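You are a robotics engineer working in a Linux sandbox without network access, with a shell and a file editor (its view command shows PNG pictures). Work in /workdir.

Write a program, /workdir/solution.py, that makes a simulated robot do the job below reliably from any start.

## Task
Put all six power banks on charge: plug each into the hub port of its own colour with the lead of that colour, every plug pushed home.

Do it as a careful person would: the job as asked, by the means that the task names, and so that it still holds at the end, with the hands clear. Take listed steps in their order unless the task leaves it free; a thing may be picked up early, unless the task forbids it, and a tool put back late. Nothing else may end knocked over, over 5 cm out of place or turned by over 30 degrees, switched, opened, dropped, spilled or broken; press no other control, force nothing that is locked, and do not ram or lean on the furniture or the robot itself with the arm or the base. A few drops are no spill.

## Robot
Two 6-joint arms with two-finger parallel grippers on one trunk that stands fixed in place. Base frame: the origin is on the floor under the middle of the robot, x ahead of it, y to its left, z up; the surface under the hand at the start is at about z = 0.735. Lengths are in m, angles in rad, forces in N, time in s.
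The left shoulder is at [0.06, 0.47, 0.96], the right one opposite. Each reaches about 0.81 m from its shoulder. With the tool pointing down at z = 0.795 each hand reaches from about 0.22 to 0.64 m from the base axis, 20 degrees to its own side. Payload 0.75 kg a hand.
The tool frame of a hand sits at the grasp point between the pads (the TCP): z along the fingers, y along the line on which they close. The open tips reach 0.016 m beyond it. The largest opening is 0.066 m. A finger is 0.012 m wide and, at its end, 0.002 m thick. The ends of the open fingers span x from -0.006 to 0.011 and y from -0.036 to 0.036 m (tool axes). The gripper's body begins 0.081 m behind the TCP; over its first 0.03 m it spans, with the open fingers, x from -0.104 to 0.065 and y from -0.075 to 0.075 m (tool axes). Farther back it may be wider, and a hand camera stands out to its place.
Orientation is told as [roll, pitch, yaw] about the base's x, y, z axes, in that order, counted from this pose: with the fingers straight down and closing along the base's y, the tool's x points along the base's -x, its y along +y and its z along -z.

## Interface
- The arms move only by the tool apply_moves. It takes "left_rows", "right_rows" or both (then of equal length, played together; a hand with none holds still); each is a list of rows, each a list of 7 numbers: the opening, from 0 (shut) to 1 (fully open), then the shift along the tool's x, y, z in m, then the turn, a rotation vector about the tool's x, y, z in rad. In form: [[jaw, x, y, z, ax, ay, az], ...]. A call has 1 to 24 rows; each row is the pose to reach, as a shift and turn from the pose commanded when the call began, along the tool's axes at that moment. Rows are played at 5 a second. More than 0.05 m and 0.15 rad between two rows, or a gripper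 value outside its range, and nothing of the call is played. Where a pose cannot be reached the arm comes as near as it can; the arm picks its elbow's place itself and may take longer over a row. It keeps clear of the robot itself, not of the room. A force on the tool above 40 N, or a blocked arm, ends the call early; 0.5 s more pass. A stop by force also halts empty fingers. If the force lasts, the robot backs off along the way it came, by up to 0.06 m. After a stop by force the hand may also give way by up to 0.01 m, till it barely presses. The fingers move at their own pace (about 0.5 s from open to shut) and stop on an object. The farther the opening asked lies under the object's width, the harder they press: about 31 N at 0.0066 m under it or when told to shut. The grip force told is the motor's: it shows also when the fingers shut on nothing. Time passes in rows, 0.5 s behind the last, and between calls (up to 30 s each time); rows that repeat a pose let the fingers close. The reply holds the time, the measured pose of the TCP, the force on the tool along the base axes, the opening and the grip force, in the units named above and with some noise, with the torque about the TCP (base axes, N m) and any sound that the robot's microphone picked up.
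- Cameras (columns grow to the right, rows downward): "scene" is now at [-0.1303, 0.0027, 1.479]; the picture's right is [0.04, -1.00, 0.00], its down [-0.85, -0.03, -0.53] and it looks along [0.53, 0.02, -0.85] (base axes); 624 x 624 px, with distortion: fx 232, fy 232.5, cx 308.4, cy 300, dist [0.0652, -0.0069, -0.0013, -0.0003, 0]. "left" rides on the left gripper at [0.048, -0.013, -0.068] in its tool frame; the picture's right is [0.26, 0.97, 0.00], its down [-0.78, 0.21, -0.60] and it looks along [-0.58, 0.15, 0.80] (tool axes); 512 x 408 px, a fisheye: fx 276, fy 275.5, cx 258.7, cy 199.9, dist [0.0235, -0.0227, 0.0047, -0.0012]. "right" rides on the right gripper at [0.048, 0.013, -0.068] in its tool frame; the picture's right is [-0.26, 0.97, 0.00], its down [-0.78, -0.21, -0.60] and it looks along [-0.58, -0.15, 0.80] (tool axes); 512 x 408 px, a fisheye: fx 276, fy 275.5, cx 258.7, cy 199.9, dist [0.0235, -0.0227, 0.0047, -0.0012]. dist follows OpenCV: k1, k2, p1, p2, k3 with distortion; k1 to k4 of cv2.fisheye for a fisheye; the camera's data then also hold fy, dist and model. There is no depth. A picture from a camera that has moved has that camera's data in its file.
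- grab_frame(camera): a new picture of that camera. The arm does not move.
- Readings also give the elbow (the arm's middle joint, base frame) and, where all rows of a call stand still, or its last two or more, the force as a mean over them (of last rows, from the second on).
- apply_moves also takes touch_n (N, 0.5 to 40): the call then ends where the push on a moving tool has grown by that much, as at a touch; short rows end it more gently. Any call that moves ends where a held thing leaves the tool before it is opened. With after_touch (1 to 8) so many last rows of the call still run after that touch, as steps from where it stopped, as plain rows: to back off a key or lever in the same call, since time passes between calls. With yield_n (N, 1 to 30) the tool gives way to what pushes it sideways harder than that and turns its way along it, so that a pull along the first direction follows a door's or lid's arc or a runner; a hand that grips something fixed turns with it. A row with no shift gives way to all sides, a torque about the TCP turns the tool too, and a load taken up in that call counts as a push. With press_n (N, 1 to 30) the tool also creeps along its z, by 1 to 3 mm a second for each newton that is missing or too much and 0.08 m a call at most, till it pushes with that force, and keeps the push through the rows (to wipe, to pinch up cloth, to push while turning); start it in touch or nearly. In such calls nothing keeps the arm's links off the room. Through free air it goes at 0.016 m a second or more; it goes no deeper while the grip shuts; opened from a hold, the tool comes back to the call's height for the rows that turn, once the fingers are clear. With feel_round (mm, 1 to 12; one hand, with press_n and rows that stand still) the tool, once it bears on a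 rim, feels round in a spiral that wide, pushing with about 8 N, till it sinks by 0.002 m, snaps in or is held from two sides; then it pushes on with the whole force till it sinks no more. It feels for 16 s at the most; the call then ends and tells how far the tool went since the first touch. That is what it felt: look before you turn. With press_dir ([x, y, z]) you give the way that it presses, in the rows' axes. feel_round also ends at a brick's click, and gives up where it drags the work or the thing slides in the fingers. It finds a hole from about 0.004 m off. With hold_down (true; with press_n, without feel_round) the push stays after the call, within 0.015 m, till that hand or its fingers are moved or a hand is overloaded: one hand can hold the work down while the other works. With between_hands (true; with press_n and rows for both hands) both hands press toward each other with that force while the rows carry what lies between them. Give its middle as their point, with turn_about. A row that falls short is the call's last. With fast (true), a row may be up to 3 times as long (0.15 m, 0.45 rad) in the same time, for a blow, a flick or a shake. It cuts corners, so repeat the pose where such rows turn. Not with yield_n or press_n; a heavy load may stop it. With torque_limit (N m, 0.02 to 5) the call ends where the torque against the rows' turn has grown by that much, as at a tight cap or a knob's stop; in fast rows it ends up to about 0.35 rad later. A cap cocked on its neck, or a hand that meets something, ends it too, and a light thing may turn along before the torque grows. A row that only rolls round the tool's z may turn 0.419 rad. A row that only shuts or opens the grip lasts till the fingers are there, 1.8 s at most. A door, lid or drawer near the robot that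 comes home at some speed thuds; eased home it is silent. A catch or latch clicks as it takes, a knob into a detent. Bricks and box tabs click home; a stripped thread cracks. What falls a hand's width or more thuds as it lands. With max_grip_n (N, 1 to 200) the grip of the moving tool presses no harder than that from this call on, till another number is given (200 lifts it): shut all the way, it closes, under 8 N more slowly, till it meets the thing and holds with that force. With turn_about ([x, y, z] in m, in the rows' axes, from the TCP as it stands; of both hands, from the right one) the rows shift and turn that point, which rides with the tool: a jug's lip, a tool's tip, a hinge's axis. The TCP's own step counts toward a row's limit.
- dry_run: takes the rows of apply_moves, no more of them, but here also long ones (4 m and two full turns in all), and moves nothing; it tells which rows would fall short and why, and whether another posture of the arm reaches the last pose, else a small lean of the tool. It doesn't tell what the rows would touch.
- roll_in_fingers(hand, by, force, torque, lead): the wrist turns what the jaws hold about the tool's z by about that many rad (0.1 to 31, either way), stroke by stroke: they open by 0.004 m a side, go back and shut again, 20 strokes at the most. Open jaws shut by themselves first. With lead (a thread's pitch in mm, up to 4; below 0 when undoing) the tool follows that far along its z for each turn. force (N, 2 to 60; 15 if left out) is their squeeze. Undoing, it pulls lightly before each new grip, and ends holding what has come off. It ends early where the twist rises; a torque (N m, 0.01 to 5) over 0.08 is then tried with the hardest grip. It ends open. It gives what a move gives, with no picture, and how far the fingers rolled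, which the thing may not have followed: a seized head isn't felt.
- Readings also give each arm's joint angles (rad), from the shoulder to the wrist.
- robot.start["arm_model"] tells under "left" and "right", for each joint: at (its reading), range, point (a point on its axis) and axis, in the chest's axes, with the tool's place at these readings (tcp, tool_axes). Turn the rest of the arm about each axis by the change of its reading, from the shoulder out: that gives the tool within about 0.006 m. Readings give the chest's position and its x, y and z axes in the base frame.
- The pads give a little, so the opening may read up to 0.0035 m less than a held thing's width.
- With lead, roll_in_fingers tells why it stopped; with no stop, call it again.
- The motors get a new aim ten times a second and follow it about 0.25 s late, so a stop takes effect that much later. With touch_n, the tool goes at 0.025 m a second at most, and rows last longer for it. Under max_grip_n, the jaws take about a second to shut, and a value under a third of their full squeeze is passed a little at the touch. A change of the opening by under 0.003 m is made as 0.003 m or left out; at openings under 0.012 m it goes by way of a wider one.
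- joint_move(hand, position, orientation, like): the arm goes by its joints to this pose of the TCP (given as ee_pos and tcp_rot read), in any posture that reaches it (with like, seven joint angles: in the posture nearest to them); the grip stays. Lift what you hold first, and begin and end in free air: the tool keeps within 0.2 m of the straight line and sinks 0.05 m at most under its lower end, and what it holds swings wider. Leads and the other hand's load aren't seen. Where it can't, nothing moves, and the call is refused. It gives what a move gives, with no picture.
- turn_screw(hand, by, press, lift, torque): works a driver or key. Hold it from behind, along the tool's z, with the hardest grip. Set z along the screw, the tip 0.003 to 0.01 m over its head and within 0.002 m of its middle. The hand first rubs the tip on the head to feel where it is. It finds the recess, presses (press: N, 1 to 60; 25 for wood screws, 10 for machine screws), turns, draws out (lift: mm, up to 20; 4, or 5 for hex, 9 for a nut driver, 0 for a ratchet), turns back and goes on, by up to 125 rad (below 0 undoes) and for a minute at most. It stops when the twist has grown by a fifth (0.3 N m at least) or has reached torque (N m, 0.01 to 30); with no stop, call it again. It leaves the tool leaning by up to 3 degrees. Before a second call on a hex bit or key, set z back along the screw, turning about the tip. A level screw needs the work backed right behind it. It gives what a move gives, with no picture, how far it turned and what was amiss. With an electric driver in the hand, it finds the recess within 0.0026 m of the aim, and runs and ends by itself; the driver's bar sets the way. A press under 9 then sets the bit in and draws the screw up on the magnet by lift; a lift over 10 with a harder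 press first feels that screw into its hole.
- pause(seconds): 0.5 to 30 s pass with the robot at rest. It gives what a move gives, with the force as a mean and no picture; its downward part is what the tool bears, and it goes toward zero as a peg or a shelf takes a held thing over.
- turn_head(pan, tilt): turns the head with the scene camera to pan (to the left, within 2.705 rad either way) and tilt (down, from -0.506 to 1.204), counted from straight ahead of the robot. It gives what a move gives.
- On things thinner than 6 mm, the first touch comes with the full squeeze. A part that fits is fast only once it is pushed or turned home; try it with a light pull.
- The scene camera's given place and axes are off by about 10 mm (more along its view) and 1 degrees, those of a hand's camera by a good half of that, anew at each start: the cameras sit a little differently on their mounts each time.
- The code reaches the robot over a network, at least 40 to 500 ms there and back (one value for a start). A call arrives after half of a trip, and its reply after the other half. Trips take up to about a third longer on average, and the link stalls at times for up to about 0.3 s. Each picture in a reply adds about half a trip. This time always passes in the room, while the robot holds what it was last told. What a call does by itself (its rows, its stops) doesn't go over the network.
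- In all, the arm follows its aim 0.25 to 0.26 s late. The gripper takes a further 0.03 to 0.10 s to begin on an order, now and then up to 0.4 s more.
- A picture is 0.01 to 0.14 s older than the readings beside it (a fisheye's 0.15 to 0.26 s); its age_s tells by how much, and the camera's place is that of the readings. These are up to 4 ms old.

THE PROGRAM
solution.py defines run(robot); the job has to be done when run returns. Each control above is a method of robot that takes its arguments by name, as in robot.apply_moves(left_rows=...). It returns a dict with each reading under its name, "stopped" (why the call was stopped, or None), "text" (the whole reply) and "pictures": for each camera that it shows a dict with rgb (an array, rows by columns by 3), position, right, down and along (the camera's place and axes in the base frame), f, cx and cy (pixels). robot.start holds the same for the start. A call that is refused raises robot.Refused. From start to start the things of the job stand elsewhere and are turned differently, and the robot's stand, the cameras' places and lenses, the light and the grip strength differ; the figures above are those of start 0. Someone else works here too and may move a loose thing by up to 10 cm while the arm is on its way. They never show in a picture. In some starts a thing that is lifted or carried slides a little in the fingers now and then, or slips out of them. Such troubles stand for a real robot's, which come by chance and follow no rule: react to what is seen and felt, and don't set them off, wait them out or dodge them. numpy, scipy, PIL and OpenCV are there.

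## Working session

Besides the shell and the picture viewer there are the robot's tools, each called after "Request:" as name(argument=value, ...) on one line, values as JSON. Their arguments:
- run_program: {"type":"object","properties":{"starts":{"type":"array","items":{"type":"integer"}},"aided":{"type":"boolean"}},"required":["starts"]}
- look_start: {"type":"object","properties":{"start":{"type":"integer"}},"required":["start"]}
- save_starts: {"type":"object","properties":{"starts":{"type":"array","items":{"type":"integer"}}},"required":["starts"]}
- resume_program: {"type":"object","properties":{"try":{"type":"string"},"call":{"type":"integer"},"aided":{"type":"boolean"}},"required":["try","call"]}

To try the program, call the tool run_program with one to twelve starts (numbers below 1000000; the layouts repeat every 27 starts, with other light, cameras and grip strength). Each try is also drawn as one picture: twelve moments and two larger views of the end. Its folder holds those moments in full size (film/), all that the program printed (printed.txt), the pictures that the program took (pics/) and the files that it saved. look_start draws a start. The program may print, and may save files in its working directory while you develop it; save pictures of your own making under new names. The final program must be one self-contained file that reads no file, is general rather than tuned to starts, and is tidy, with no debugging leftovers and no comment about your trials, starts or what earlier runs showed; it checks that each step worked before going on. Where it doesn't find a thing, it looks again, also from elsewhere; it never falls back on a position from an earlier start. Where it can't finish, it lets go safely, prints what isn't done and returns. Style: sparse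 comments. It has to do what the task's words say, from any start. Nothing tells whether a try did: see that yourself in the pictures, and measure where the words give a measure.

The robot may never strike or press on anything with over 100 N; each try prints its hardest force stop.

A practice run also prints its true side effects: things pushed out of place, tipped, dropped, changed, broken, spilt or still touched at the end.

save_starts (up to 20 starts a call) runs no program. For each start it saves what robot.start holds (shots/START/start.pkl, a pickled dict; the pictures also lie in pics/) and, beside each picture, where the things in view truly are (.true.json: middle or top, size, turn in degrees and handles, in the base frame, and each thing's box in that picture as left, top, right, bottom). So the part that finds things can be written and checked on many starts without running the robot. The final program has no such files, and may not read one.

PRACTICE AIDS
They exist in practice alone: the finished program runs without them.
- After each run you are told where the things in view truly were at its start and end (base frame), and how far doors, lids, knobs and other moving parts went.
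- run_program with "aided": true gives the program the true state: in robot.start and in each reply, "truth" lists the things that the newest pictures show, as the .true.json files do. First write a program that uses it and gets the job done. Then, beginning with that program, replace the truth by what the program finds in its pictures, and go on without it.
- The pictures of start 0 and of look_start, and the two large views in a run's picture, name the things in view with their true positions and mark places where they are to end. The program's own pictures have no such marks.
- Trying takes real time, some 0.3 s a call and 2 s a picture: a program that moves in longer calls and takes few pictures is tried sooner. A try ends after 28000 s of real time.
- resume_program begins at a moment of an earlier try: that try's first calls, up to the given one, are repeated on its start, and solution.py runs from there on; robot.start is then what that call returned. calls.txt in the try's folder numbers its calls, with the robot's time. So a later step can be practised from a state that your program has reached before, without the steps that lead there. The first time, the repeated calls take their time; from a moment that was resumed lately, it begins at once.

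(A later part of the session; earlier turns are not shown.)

View /workdir/tmp/a.png

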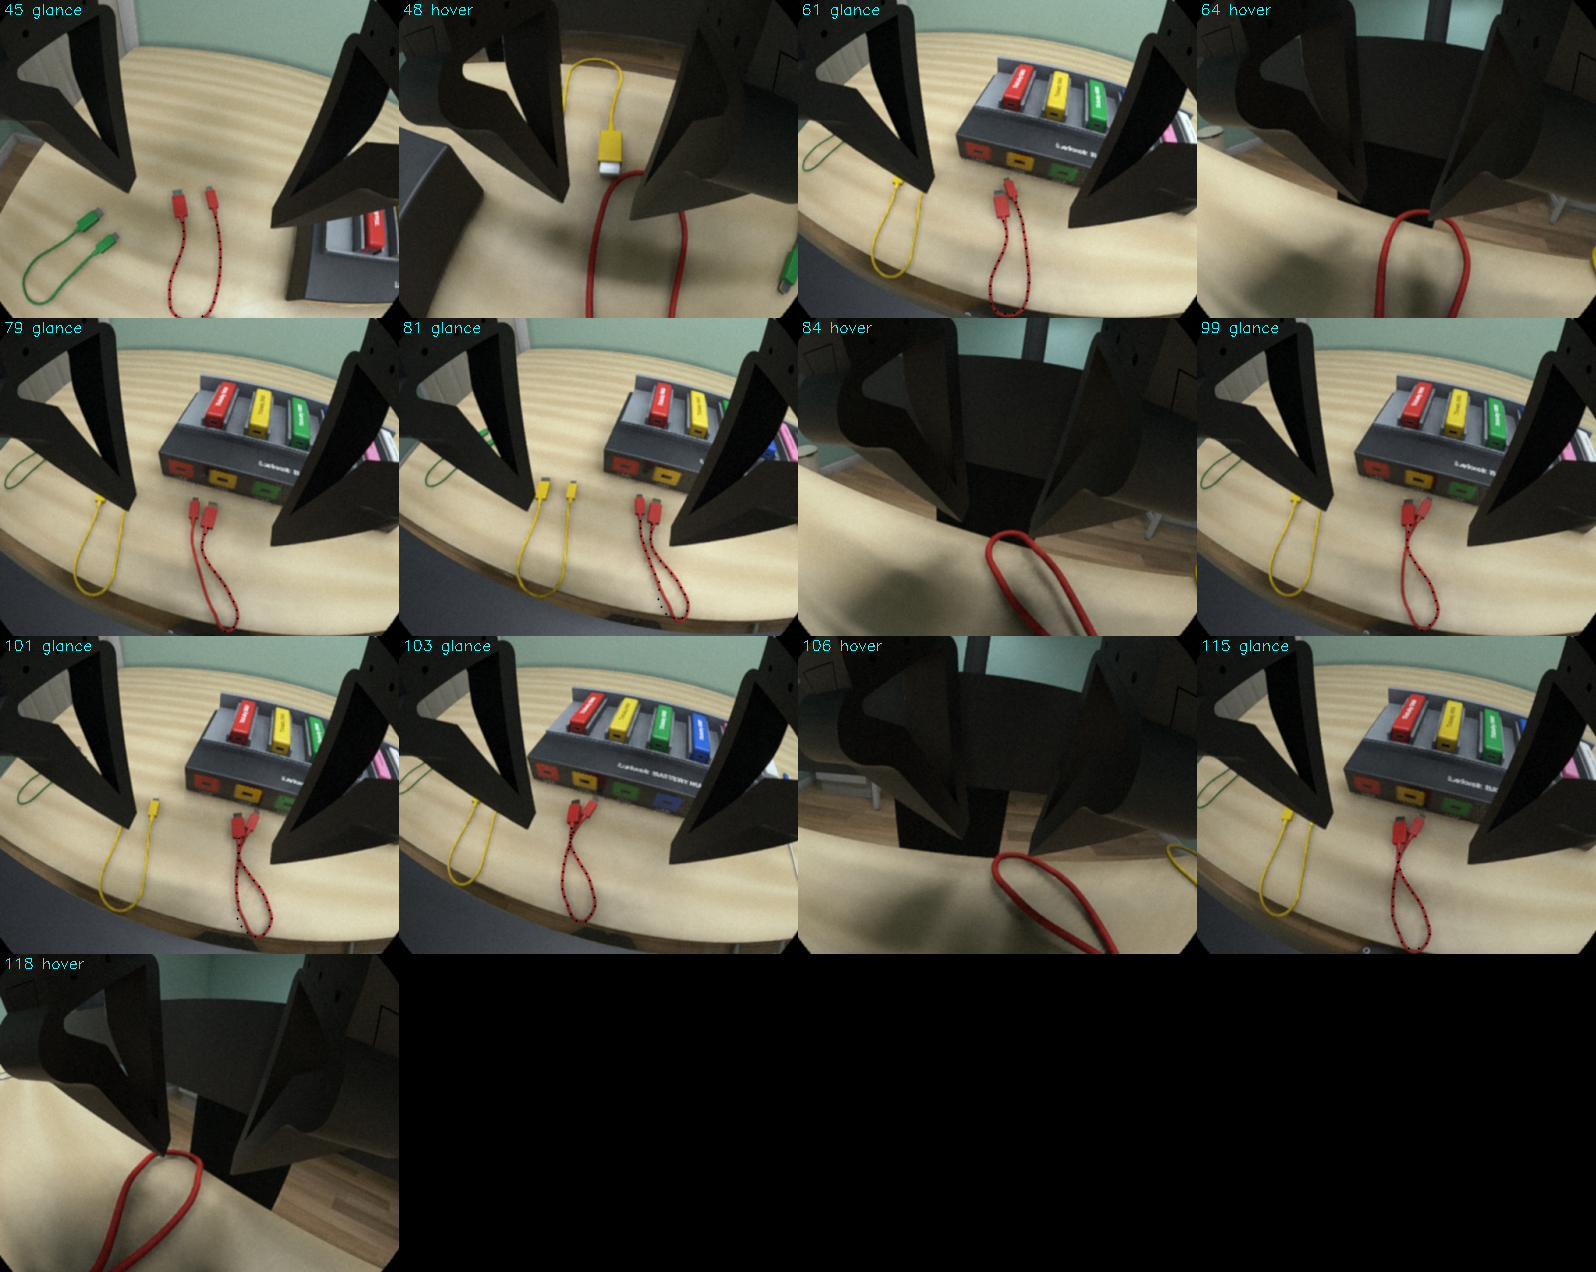

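```bash
cd /workdir; wc -l src/*.py; cat src/f_plan.py
```

```text
   183 src/a_base.py
   137 src/b_fit.py
    64 src/b_hand.py
    88 src/c_station.py
   146 src/c_tplug.py
    79 src/c_ucord.py
   197 src/d_arm.py
    41 src/e_room.py
   273 src/f_plan.py
   820 src/g_job.py
     8 src/h_run.py
  2036 total


# ---------------------------------------------------------------- choosing grips and ways

CARRY = 0.08
STAND_OFF = 0.02
TILTS = (0.45, 0.55, 0.35, 0.65, 0.25, 0.12, 0.0)
SPARE = 0.012
HAIRPIN = 0.15
ASIDE = 0.065
LAYING = ((0.1, 0.24), (0.09, 0.15), (0.05, 0.1), (0.02, 0.06), (0, 0.015))
Plan = namedtuple("Plan", "cost arm tilt turned goal docks")


def grip_pose(X, kind, tilt, turned=False, back=0.7):
    """The tool's pose for taking a plug, the fingertips just clear of what it lies on; a roll is met halfway."""
    at = flat(*put(X, -back * BODY[kind][0] * EX), heading(X)) @ twist((0, 0, 0, np.arcsin(righted(X)[2, 1]) / 2, 0, 0))
    return at @ upright((0.005 * np.sin(tilt) - 0.003) * EZ, np.pi * turned, tilt) @ pose(-TIP * EZ)


def usual_hold(kind, tilt, turned=False):
    return inv(grip_pose(pose(), kind, tilt, turned))


def effort(arm, poses, width, room):
    """The cost of working at each pose; infinite where the arm or the hand has too little room."""
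    cost = arm.strain(poses) ** 2
    near = np.flatnonzero(cost < 0.72)
    gaps = np.zeros(len(cost))
    if len(near):
        gaps[near] = clearance(np.array(poses)[near], width, room)
    return np.where(gaps > 0.005, cost + ramp(gaps, 0.012, 0.005) * 0.5, np.inf)


def passable(arm, poses, width, room, margin):
    path = trace([poses[0], *poses], 0.015, 0.06)
    strain, gaps = arm.strain(path), clearance(path, width, room)
    return strain.max() < max(1, strain[0] + 0.05) and gaps.min() > min(margin, gaps[0] - 0.002, gaps[-1] - 0.002)


def eased(arm, T, height):
    """The pose with its fingertips at least so high, drawn toward the shoulder or pushed from it where that is needed."""
    T = moved(T, max(0, TABLE + height + TIP - T[2, 3]) * EZ)
    inward = np.r_[arm.points[1][:2] - T[:2, 3], 0]
    options = [moved(T, t * inward / norm(inward)) for t in (0, 0.015, 0.03, 0.06, -0.03, -0.06)]
    return options[np.maximum(arm.strain(options), 0.6).argmin()]


def at_ease(arm, T):
    away = T[:2, 3] - arm.points[1][:2]
    return eased(arm, upright(T[:3, 3], np.arctan2(away[1], away[0]), 0), 0.15)


def free_way(arm, goal, width, room):
    """A way for the empty hand that stays above the leads."""
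    here = arm.tool
    up, over = eased(arm, here, 0.13), eased(arm, goal, 0.13)
    ways = [[up, over, goal], [up, at_ease(arm, up), over, goal], [up, at_ease(arm, over), over, goal],
            [up, at_ease(arm, up), at_ease(arm, over), over, goal]]
    if norm(gap(here, goal)[:2]) < 0.03:
        ways.insert(0, [goal])
    return next((way for way in ways if passable(arm, [here] + way, width, room, 0.012)), None)


def carry_way(arm, key, hold, start, end, room):
    """Tool poses that draw a lead low and sideways along the front of the hub, so that its other end stays on the table."""
    a, b = inv(room.station) @ start, inv(room.station) @ end
    spots = [a[:2, 3]]
    if a[0, 3] > -0.035 and abs(a[1, 3]) > 0.18:
        spots.append(np.array([-0.045, np.sign(a[1, 3]) * 0.24]))
    sidelong = key[1] == WIDE and 0.02 < b[2, 3] and 0.02 < b[1, 3] - a[1, 3] < 0.2 and all(other[0] <= key[0] for other in room.plugs)
    spots.append(np.array([min(b[0, 3], -0.045), b[1, 3] - min(0.04, b[1, 3] - a[1, 3]) * sidelong]))
    lengths = np.cumsum([0] + [norm(q - p) + 1e-6 for p, q in zip(spots, spots[1:])])
    marks = np.unique(np.r_[min(0.04, lengths[-1] / 3), lengths[1:], max(lengths[-1] - 0.07, lengths[-1] * 2 / 3)])
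    points = np.c_[np.interp(marks, lengths, [p[0] for p in spots]), np.interp(marks, lengths, [p[1] for p in spots])]
    share = marks / lengths[-1]
    even = heading(a) + (heading(b) - heading(a)) * share
    ahead = np.sign(b[1, 3] - a[1, 3]) * np.minimum(1, 3 * np.minimum(share, 1 - share) + 0.5 * (share < 1) * (share > 0.5))
    width = BODY[key[1]][1]
    for veer in (1.0, 0.5, 0) if mate(key) not in room.plugs and abs(b[1, 3] - a[1, 3]) > 0.15 else (0,):
        for dip in (0, 0.2, 0.4):
            plugs = [room.station @ flat(x, y, max(CARRY - 0.04 * sidelong, b[2, 3]), yaw + veer * turn) @ pose(R=rot((0, dip * (t < 1) * np.sign(-hold[0, 0]), 0)))
                     for (x, y), yaw, turn, t in zip(points, even, ahead, share)]
            way = [X @ inv(hold) for X in [moved(start, 0.02 * EZ)] + plugs + [end]]
            if passable(arm, [start @ inv(hold)] + way, width, room, 0.008):
                return way
    return None


def towed(spot, poses, kind):
    """About where a lead's other plug comes to lie when this one is carried through the poses."""
    for X in trace(poses, 0.02, 0.2):
        lead = put(X, -(BODY[kind][0] + 0.05) * EX)[:2]
        spot = lead + (spot - lead) * min(1, 0.19 / norm(spot - lead))
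    return spot


def stand_off(key, station):
    return station @ port(key) @ pose(-(BLADE[key[1]][0] + STAND_OFF) * EX)


def dock_effort(arm, key, hold, room):
    poses = [stand_off(key, room.station) @ inv(hold), room.station @ port(key) @ inv(hold)]
    return arm.strain(poses).max() ** 2 if np.isfinite(effort(arm, poses[:1], BODY[key[1]][1], room)[0]) and arm.strain(poses[1:])[0] < 0.85 else np.inf


def grips(arms, key, X, room, turned=False):
    kind = key[1]
    for arm in arms:
        costs = effort(arm, [grip_pose(X, kind, tilt, turned) for tilt in TILTS], girth(X, kind) + SPARE, room)
        yield from ((cost, arm, tilt) for cost, tilt in zip(costs, TILTS) if np.isfinite(cost))


def plan_direct(arms, key, X, room):
    """One grip from the table to the port."""
    options = [(cost + 2 * dock_effort(arm, key, usual_hold(key[1], tilt), room) + 6 * (tilt - 0.45) ** 2, arm, tilt)
               for cost, arm, tilt in grips(arms, key, X, room)]
    goal = stand_off(key, room.station)
    for cost, arm, tilt in sorted(options, key=lambda option: option[0]):
        if np.isfinite(cost) and carry_way(arm, key, usual_hold(key[1], tilt), X, goal, room):
            return Plan(cost, arm, tilt, False, goal, True)
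    return None


def plan_relay(arms, key, X, room, taken, roll):
    """A move to a free place on the table from which one grip reaches the port; the plug is put down with this roll."""
    kind, width = key[1], BODY[key[1]][1] + SPARE
    grid = np.array([(x, y, yaw) for x in np.arange(-0.14, -0.035, 0.02) for y in np.arange(-0.34, 0.35, 0.02) for yaw in np.linspace(-1.5, 1.5, 7)])
    spots = np.array([room.station @ flat(x, y, BODY[kind][2] / 2, yaw) for x, y, yaw in grid])
    along = put_all(spots, np.outer([0.01, -0.02, -0.045], EX))
    free = np.linalg.norm(along[:, :, None, :2] - taken[None, None, :, :2], axis=-1).min((1, 2))
    cost = 3 * ramp(free, 0.045, 0.015) + 0.15 * grid[:, 2] ** 2 + 3 * np.linalg.norm(spots[:, :2, 3] - X[:2, 3], axis=1)
    cost += 2 * ramp(along[:, :, 0].min(1), room.edge + 0.05, room.edge + 0.015)
    ok = along[:, :, 0].min(1) > room.edge + 0.012
    if mate(key) in room.plugs:
        ok &= np.linalg.norm(along[:, 2] - put(room.station @ port(mate(key)), -0.06 * EX), axis=1) < 0.2
    spots, cost = spots[ok], cost[ok]
    onward = np.full(len(spots), np.inf)
    for arm in arms:
        for tilt in TILTS:
            docking = 2 * dock_effort(arm, key, usual_hold(kind, tilt), room) + 6 * (tilt - 0.45) ** 2
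            if np.isfinite(docking):
                onward = np.minimum(onward, docking + 1.5 * effort(arm, spots @ inv(usual_hold(kind, tilt)), width, room))
    ok = np.isfinite(onward)
    spots, cost, options = spots[ok] @ twist((0, 0, 0.01 * abs(roll), roll, 0, 0)), (cost + onward)[ok], []
    for turned in (False, True) if len(spots) else ():
        for first, arm, tilt in grips(arms, key, X, room, turned):
            total = cost + first + turned + (tilt - 0.35) ** 2 + effort(arm, spots @ inv(usual_hold(kind, tilt, turned)), width, room)
            options += [Plan(total[k], arm, tilt, turned, spots[k], False) for k in np.argsort(total)[:4] if np.isfinite(total[k])]
    for plan in sorted(options, key=lambda plan: plan.cost):
        if carry_way(plan.arm, key, usual_hold(kind, plan.tilt, plan.turned), righted(X), plan.goal, room):
            return plan
    return None


def berth(colour):
    """Where a lead's plugs should lie before they are plugged in: clear of the loop that the lead before it makes."""
    return np.array([-0.05, PORT_Y[colour] - 0.025 - ASIDE * (colour > 0)])


def lane(colour):
    """The room in front of the hub that a lead needs while it is plugged in."""
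    return (-0.21, berth(colour)[1] - 0.04, 0), (0, PORT_Y[colour] + 0.01, 0)


def places(colour, room, taken):
    """Free places for a lead, as poses of the point between its plugs, each with a cost."""
    grid = np.array(list(product(np.arange(-0.095, 0.25, 0.015), berth(colour)[1] + np.arange(-0.72, 0.72, 0.015), np.linspace(-0.9, 0.9, 7))))
    spots = room.station @ twists(np.c_[grid[:, :2], np.zeros((len(grid), 3)), grid[:, 2]])
    points = put_all(spots, np.array([(x, y, 0) for x in np.linspace(0.01, -HAIRPIN, 7) for y in (-0.025, 0.025)]))
    free = KDTree(taken[:, :2]).query(points[..., :2])[0]
    from_hub = box_gap(put(inv(room.station), points), *HUB[0]).min(1)
    depth = points[..., 0] - room.edge
    cost = 10 * np.linalg.norm(grid[:, :2] - berth(colour), axis=1) + grid[:, 2] ** 2 + 3 * ramp(free[:, :6].min(1), 0.04, 0.01)
    cost += ramp(free.min(1), 0.03, 0) + ramp(from_hub, 0.035, 0.005) + 2 * ramp(depth[:, 6:8].mean(1), 0.02, -0.02)
    ok = (free[:, :6].min(1) > 0.012) & (from_hub > np.where(grid[:, 0] < -0.03, 0.005, 0.05)) & (depth[:, :4].min(1) > 0.025)
    ok &= (abs(points[..., 1] - room.station[1, 3]).max(1) < 0.5) & (points[..., 0].min(1) > PLATFORM[1][0] - 0.015)
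    return spots[ok], cost[ok]


def cord_grip(line, i, turn, tilt, lean):
    """The tool's pose for taking a cord at a point of its line, leaning along the cord by `tilt` and across it by `lean`."""
    along = line[i - 2] - line[i + 2]
    tips = flat(*line[i, :2], max(line[i, 2] - 0.01, TABLE - 0.002), np.arctan2(along[1], along[0]))
    return tips @ pose(R=rot(lean * EX)) @ upright((0, 0, 0), turn, tilt) @ pose(-TIP * EZ)


def ferry_ways(arm, turn, line, i, bend, spots, costs, room):
    """Ways to ferry a lead with this grip, each with its cost and its spot; the hand may lean otherwise at the end."""
    leans = np.array(list(product((0, 0.3, -0.3, 0.55, -0.55, 0.8, 1.0), (0, 0.3, -0.3, 0.5, -0.5))))
    grips = np.array([cord_grip(line, i, turn, *lean) for lean in leans])
    first = effort(arm, grips, 0.02, room) + np.maximum(arm.strain(pose(LAYING[0][1] * EZ) @ grips), 0.5) ** 4
    first = np.where(leans[:, 0] < 0.6, first + leans ** 2 @ (1.5, 3), np.inf)
    near = np.argsort(costs + 50 * (np.linalg.norm(put_all(spots, -0.1 * EX[None])[:, 0, :2] - arm.points[1][:2], axis=1) > 0.75))[:200]
    for lean, H in zip(leans, inv(bend) @ grips) if np.isfinite(first).any() else ():
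        joined = first + ((leans - lean) ** 2).sum(1)
        poses = np.array([spots[near] @ pose((x - HAIRPIN, 0, z)) @ H for x, z in LAYING])
        strain = np.maximum(arm.strain(poses[0]), arm.strain(poses[-1]))
        total = costs[near] + joined.min() + strain ** 2 + 0.3 * lean @ lean
        ok = np.flatnonzero(strain < 0.88)
        ok = ok[np.argsort(total[ok])[:40]]
        for end in (len(LAYING), len(LAYING) - 1) if len(ok) else ():
            for k in ok[clearance(poses[end - 1, ok], 0.014, room) > 0.01][:2]:
                G = grips[joined.argmin()]
                yield total[k] + 0.5 * (end < len(LAYING)), [G, moved(G, LAYING[0][1] * EZ), *poses[:end, k]], spots[near[k]]


def plan_ferry(arms, line, crowd, spots, costs, room):
    """Lifts a lead by its bend till it hangs, and lays it out with its plugs at one of the spots.

    crowd: a cost for each point of the line.  Gives the arm, the point's number, the tool's poses and the spot.
    """
    middle = max(len(line), round(CORD / LINK)) // 2
    ahead = line.mean(0) - line[middle]
    bend = flat(*line[middle, :2], TABLE, np.arctan2(ahead[1], ahead[0]))
    holds = sorted((crowd[i] + 0.08 * abs(i - middle), i) for i in range(middle - 14, min(middle + 15, len(line) - 2), 2))
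    best, tried = (np.inf, None), 0
    for own, i in holds if len(spots) else ():
        options = [(own + cost, arm, way, spot) for arm, turn in product(arms, (0, np.pi))
                   for cost, way, spot in ferry_ways(arm, turn, line, i, bend, spots, costs, room)]
        for cost, arm, way, spot in sorted(options, key=lambda option: option[0]):
            if cost < best[0] and passable(arm, way, 0.004, room, 0.008):
                best = cost, (arm, i, way, spot)
        tried += bool(options)
        if best[0] < own + costs.min() + 0.7 * tried:
            break
    if best[1]: log('  ferry cost %.2f' % best[0], best[1][0].hand, best[1][1] - middle, len(best[1][2]), show(inv(room.station) @ best[1][3]), show(inv(bend) @ best[1][2][0] @ pose(R=DOWN)))  #D
    return best[1]


def plan_brace(arm, key, station):
    """The pose for pressing on a bank, as near to the hub's middle as the other hand at the port allows."""
    spots = [station @ upright((x, y, BANK_TOP), -arm.side * turn, tilt) @ pose(-TIP * EZ)
             for y in sorted(BANK_Y, key=abs) if (y - port(key)[1, 3]) * arm.side > 0.16
             for x in (0.09, 0.07) for turn in (0.5, 0.8) for tilt in (0.45, 0.6)]
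    costs = [max(arm.strain([T, moved(T, 0.04 * EZ)]).max(), 0.5) + 0.003 * k for k, T in enumerate(spots)]
    return spots[np.argmin(costs)] if spots and min(costs) < 0.95 else None


def plan_tug(arms, key, line, room, taken, crowd):
    """Where to take a cord, and where to draw it so that the plug at the line's start comes to lie in the open.

    crowd: a cost for each point of the line.  Gives the arm, the point's number and the tool's poses.
    """
    options, boxes = [], [HUB[0]] + [plug_box(other) for other in room.plugs]
    pulls = np.array([(d * np.cos(a), d * np.sin(a), 0) for d in (0.04, 0.07, 0.1) for a in np.arange(24) * 15 * DEG])
    for i in range(3, min(len(line) - 2, 30)):
        along, rod = line[i - 2] - line[i + 2], line[i] - line[0]
        if abs(along[2]) > 0.6 * norm(along) or line[i, 2] < TABLE or np.isinf(crowd[i]):
            continue
        ends = line[i] + pulls
        trail = (line[0] - ends) * (1, 1, 0)
        trail /= np.linalg.norm(trail, axis=1, keepdims=True) + 1e-9
        plug = (ends + (norm(rod) + 0.015) * trail) * (1, 1, 0) + CORD_Z * EZ
        gaps = np.min([box_gap(put(inv(room.station), plug), *box) for box in boxes], 0)
        free = np.linalg.norm(plug[:, None, :2] - taken[None, :, :2], axis=-1).min(1)
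        cost = 3 * ramp(gaps, 0.06, 0) + ramp(free, 0.04, 0.01) + 3 * ramp(plug[:, 0], room.edge + 0.05, room.edge)
        cost += 0.5 * (1 - trail @ room.station[:3, 0]) + 6 * i * LINK + crowd[i]
        ok = pulls @ rod > 0.2 * np.linalg.norm(pulls, axis=1) * norm(rod)
        if mate(key) in room.plugs:
            ok &= np.linalg.norm(ends - boot_end(room.station @ port(mate(key)), 1 - key[1]), axis=1) < CORD - i * LINK - 0.025
        for k in np.flatnonzero(ok)[np.argsort(cost[ok])[:4]]:
            for arm in arms:
                for turn, tilt, lean in product((0, np.pi), (0.3, 0, 0.55), (0, 0.35, -0.35)):
                    G = cord_grip(line, i, turn, tilt, lean)
                    way = [G, moved(G, 0.006 * EZ), moved(G, 0.7 * pulls[k] + 0.006 * EZ), moved(G, pulls[k] + (CORD_Z + 0.012 - put(G, TIP * EZ)[2]) * EZ)]
                    strain = arm.strain(way).max()
                    if strain < 0.85:
                        options.append((cost[k] + strain ** 2 + abs(lean), arm, i, way))
    for _, arm, i, way in sorted(options, key=lambda option: option[0]):
        if clearance(way[:1], 0.02, room)[0] > 0.006 and clearance(way[-1:], 0.016, room)[0] > 0.015 and passable(arm, way, 0.004, room, 0.008):
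            return arm, i, way
    return None
```

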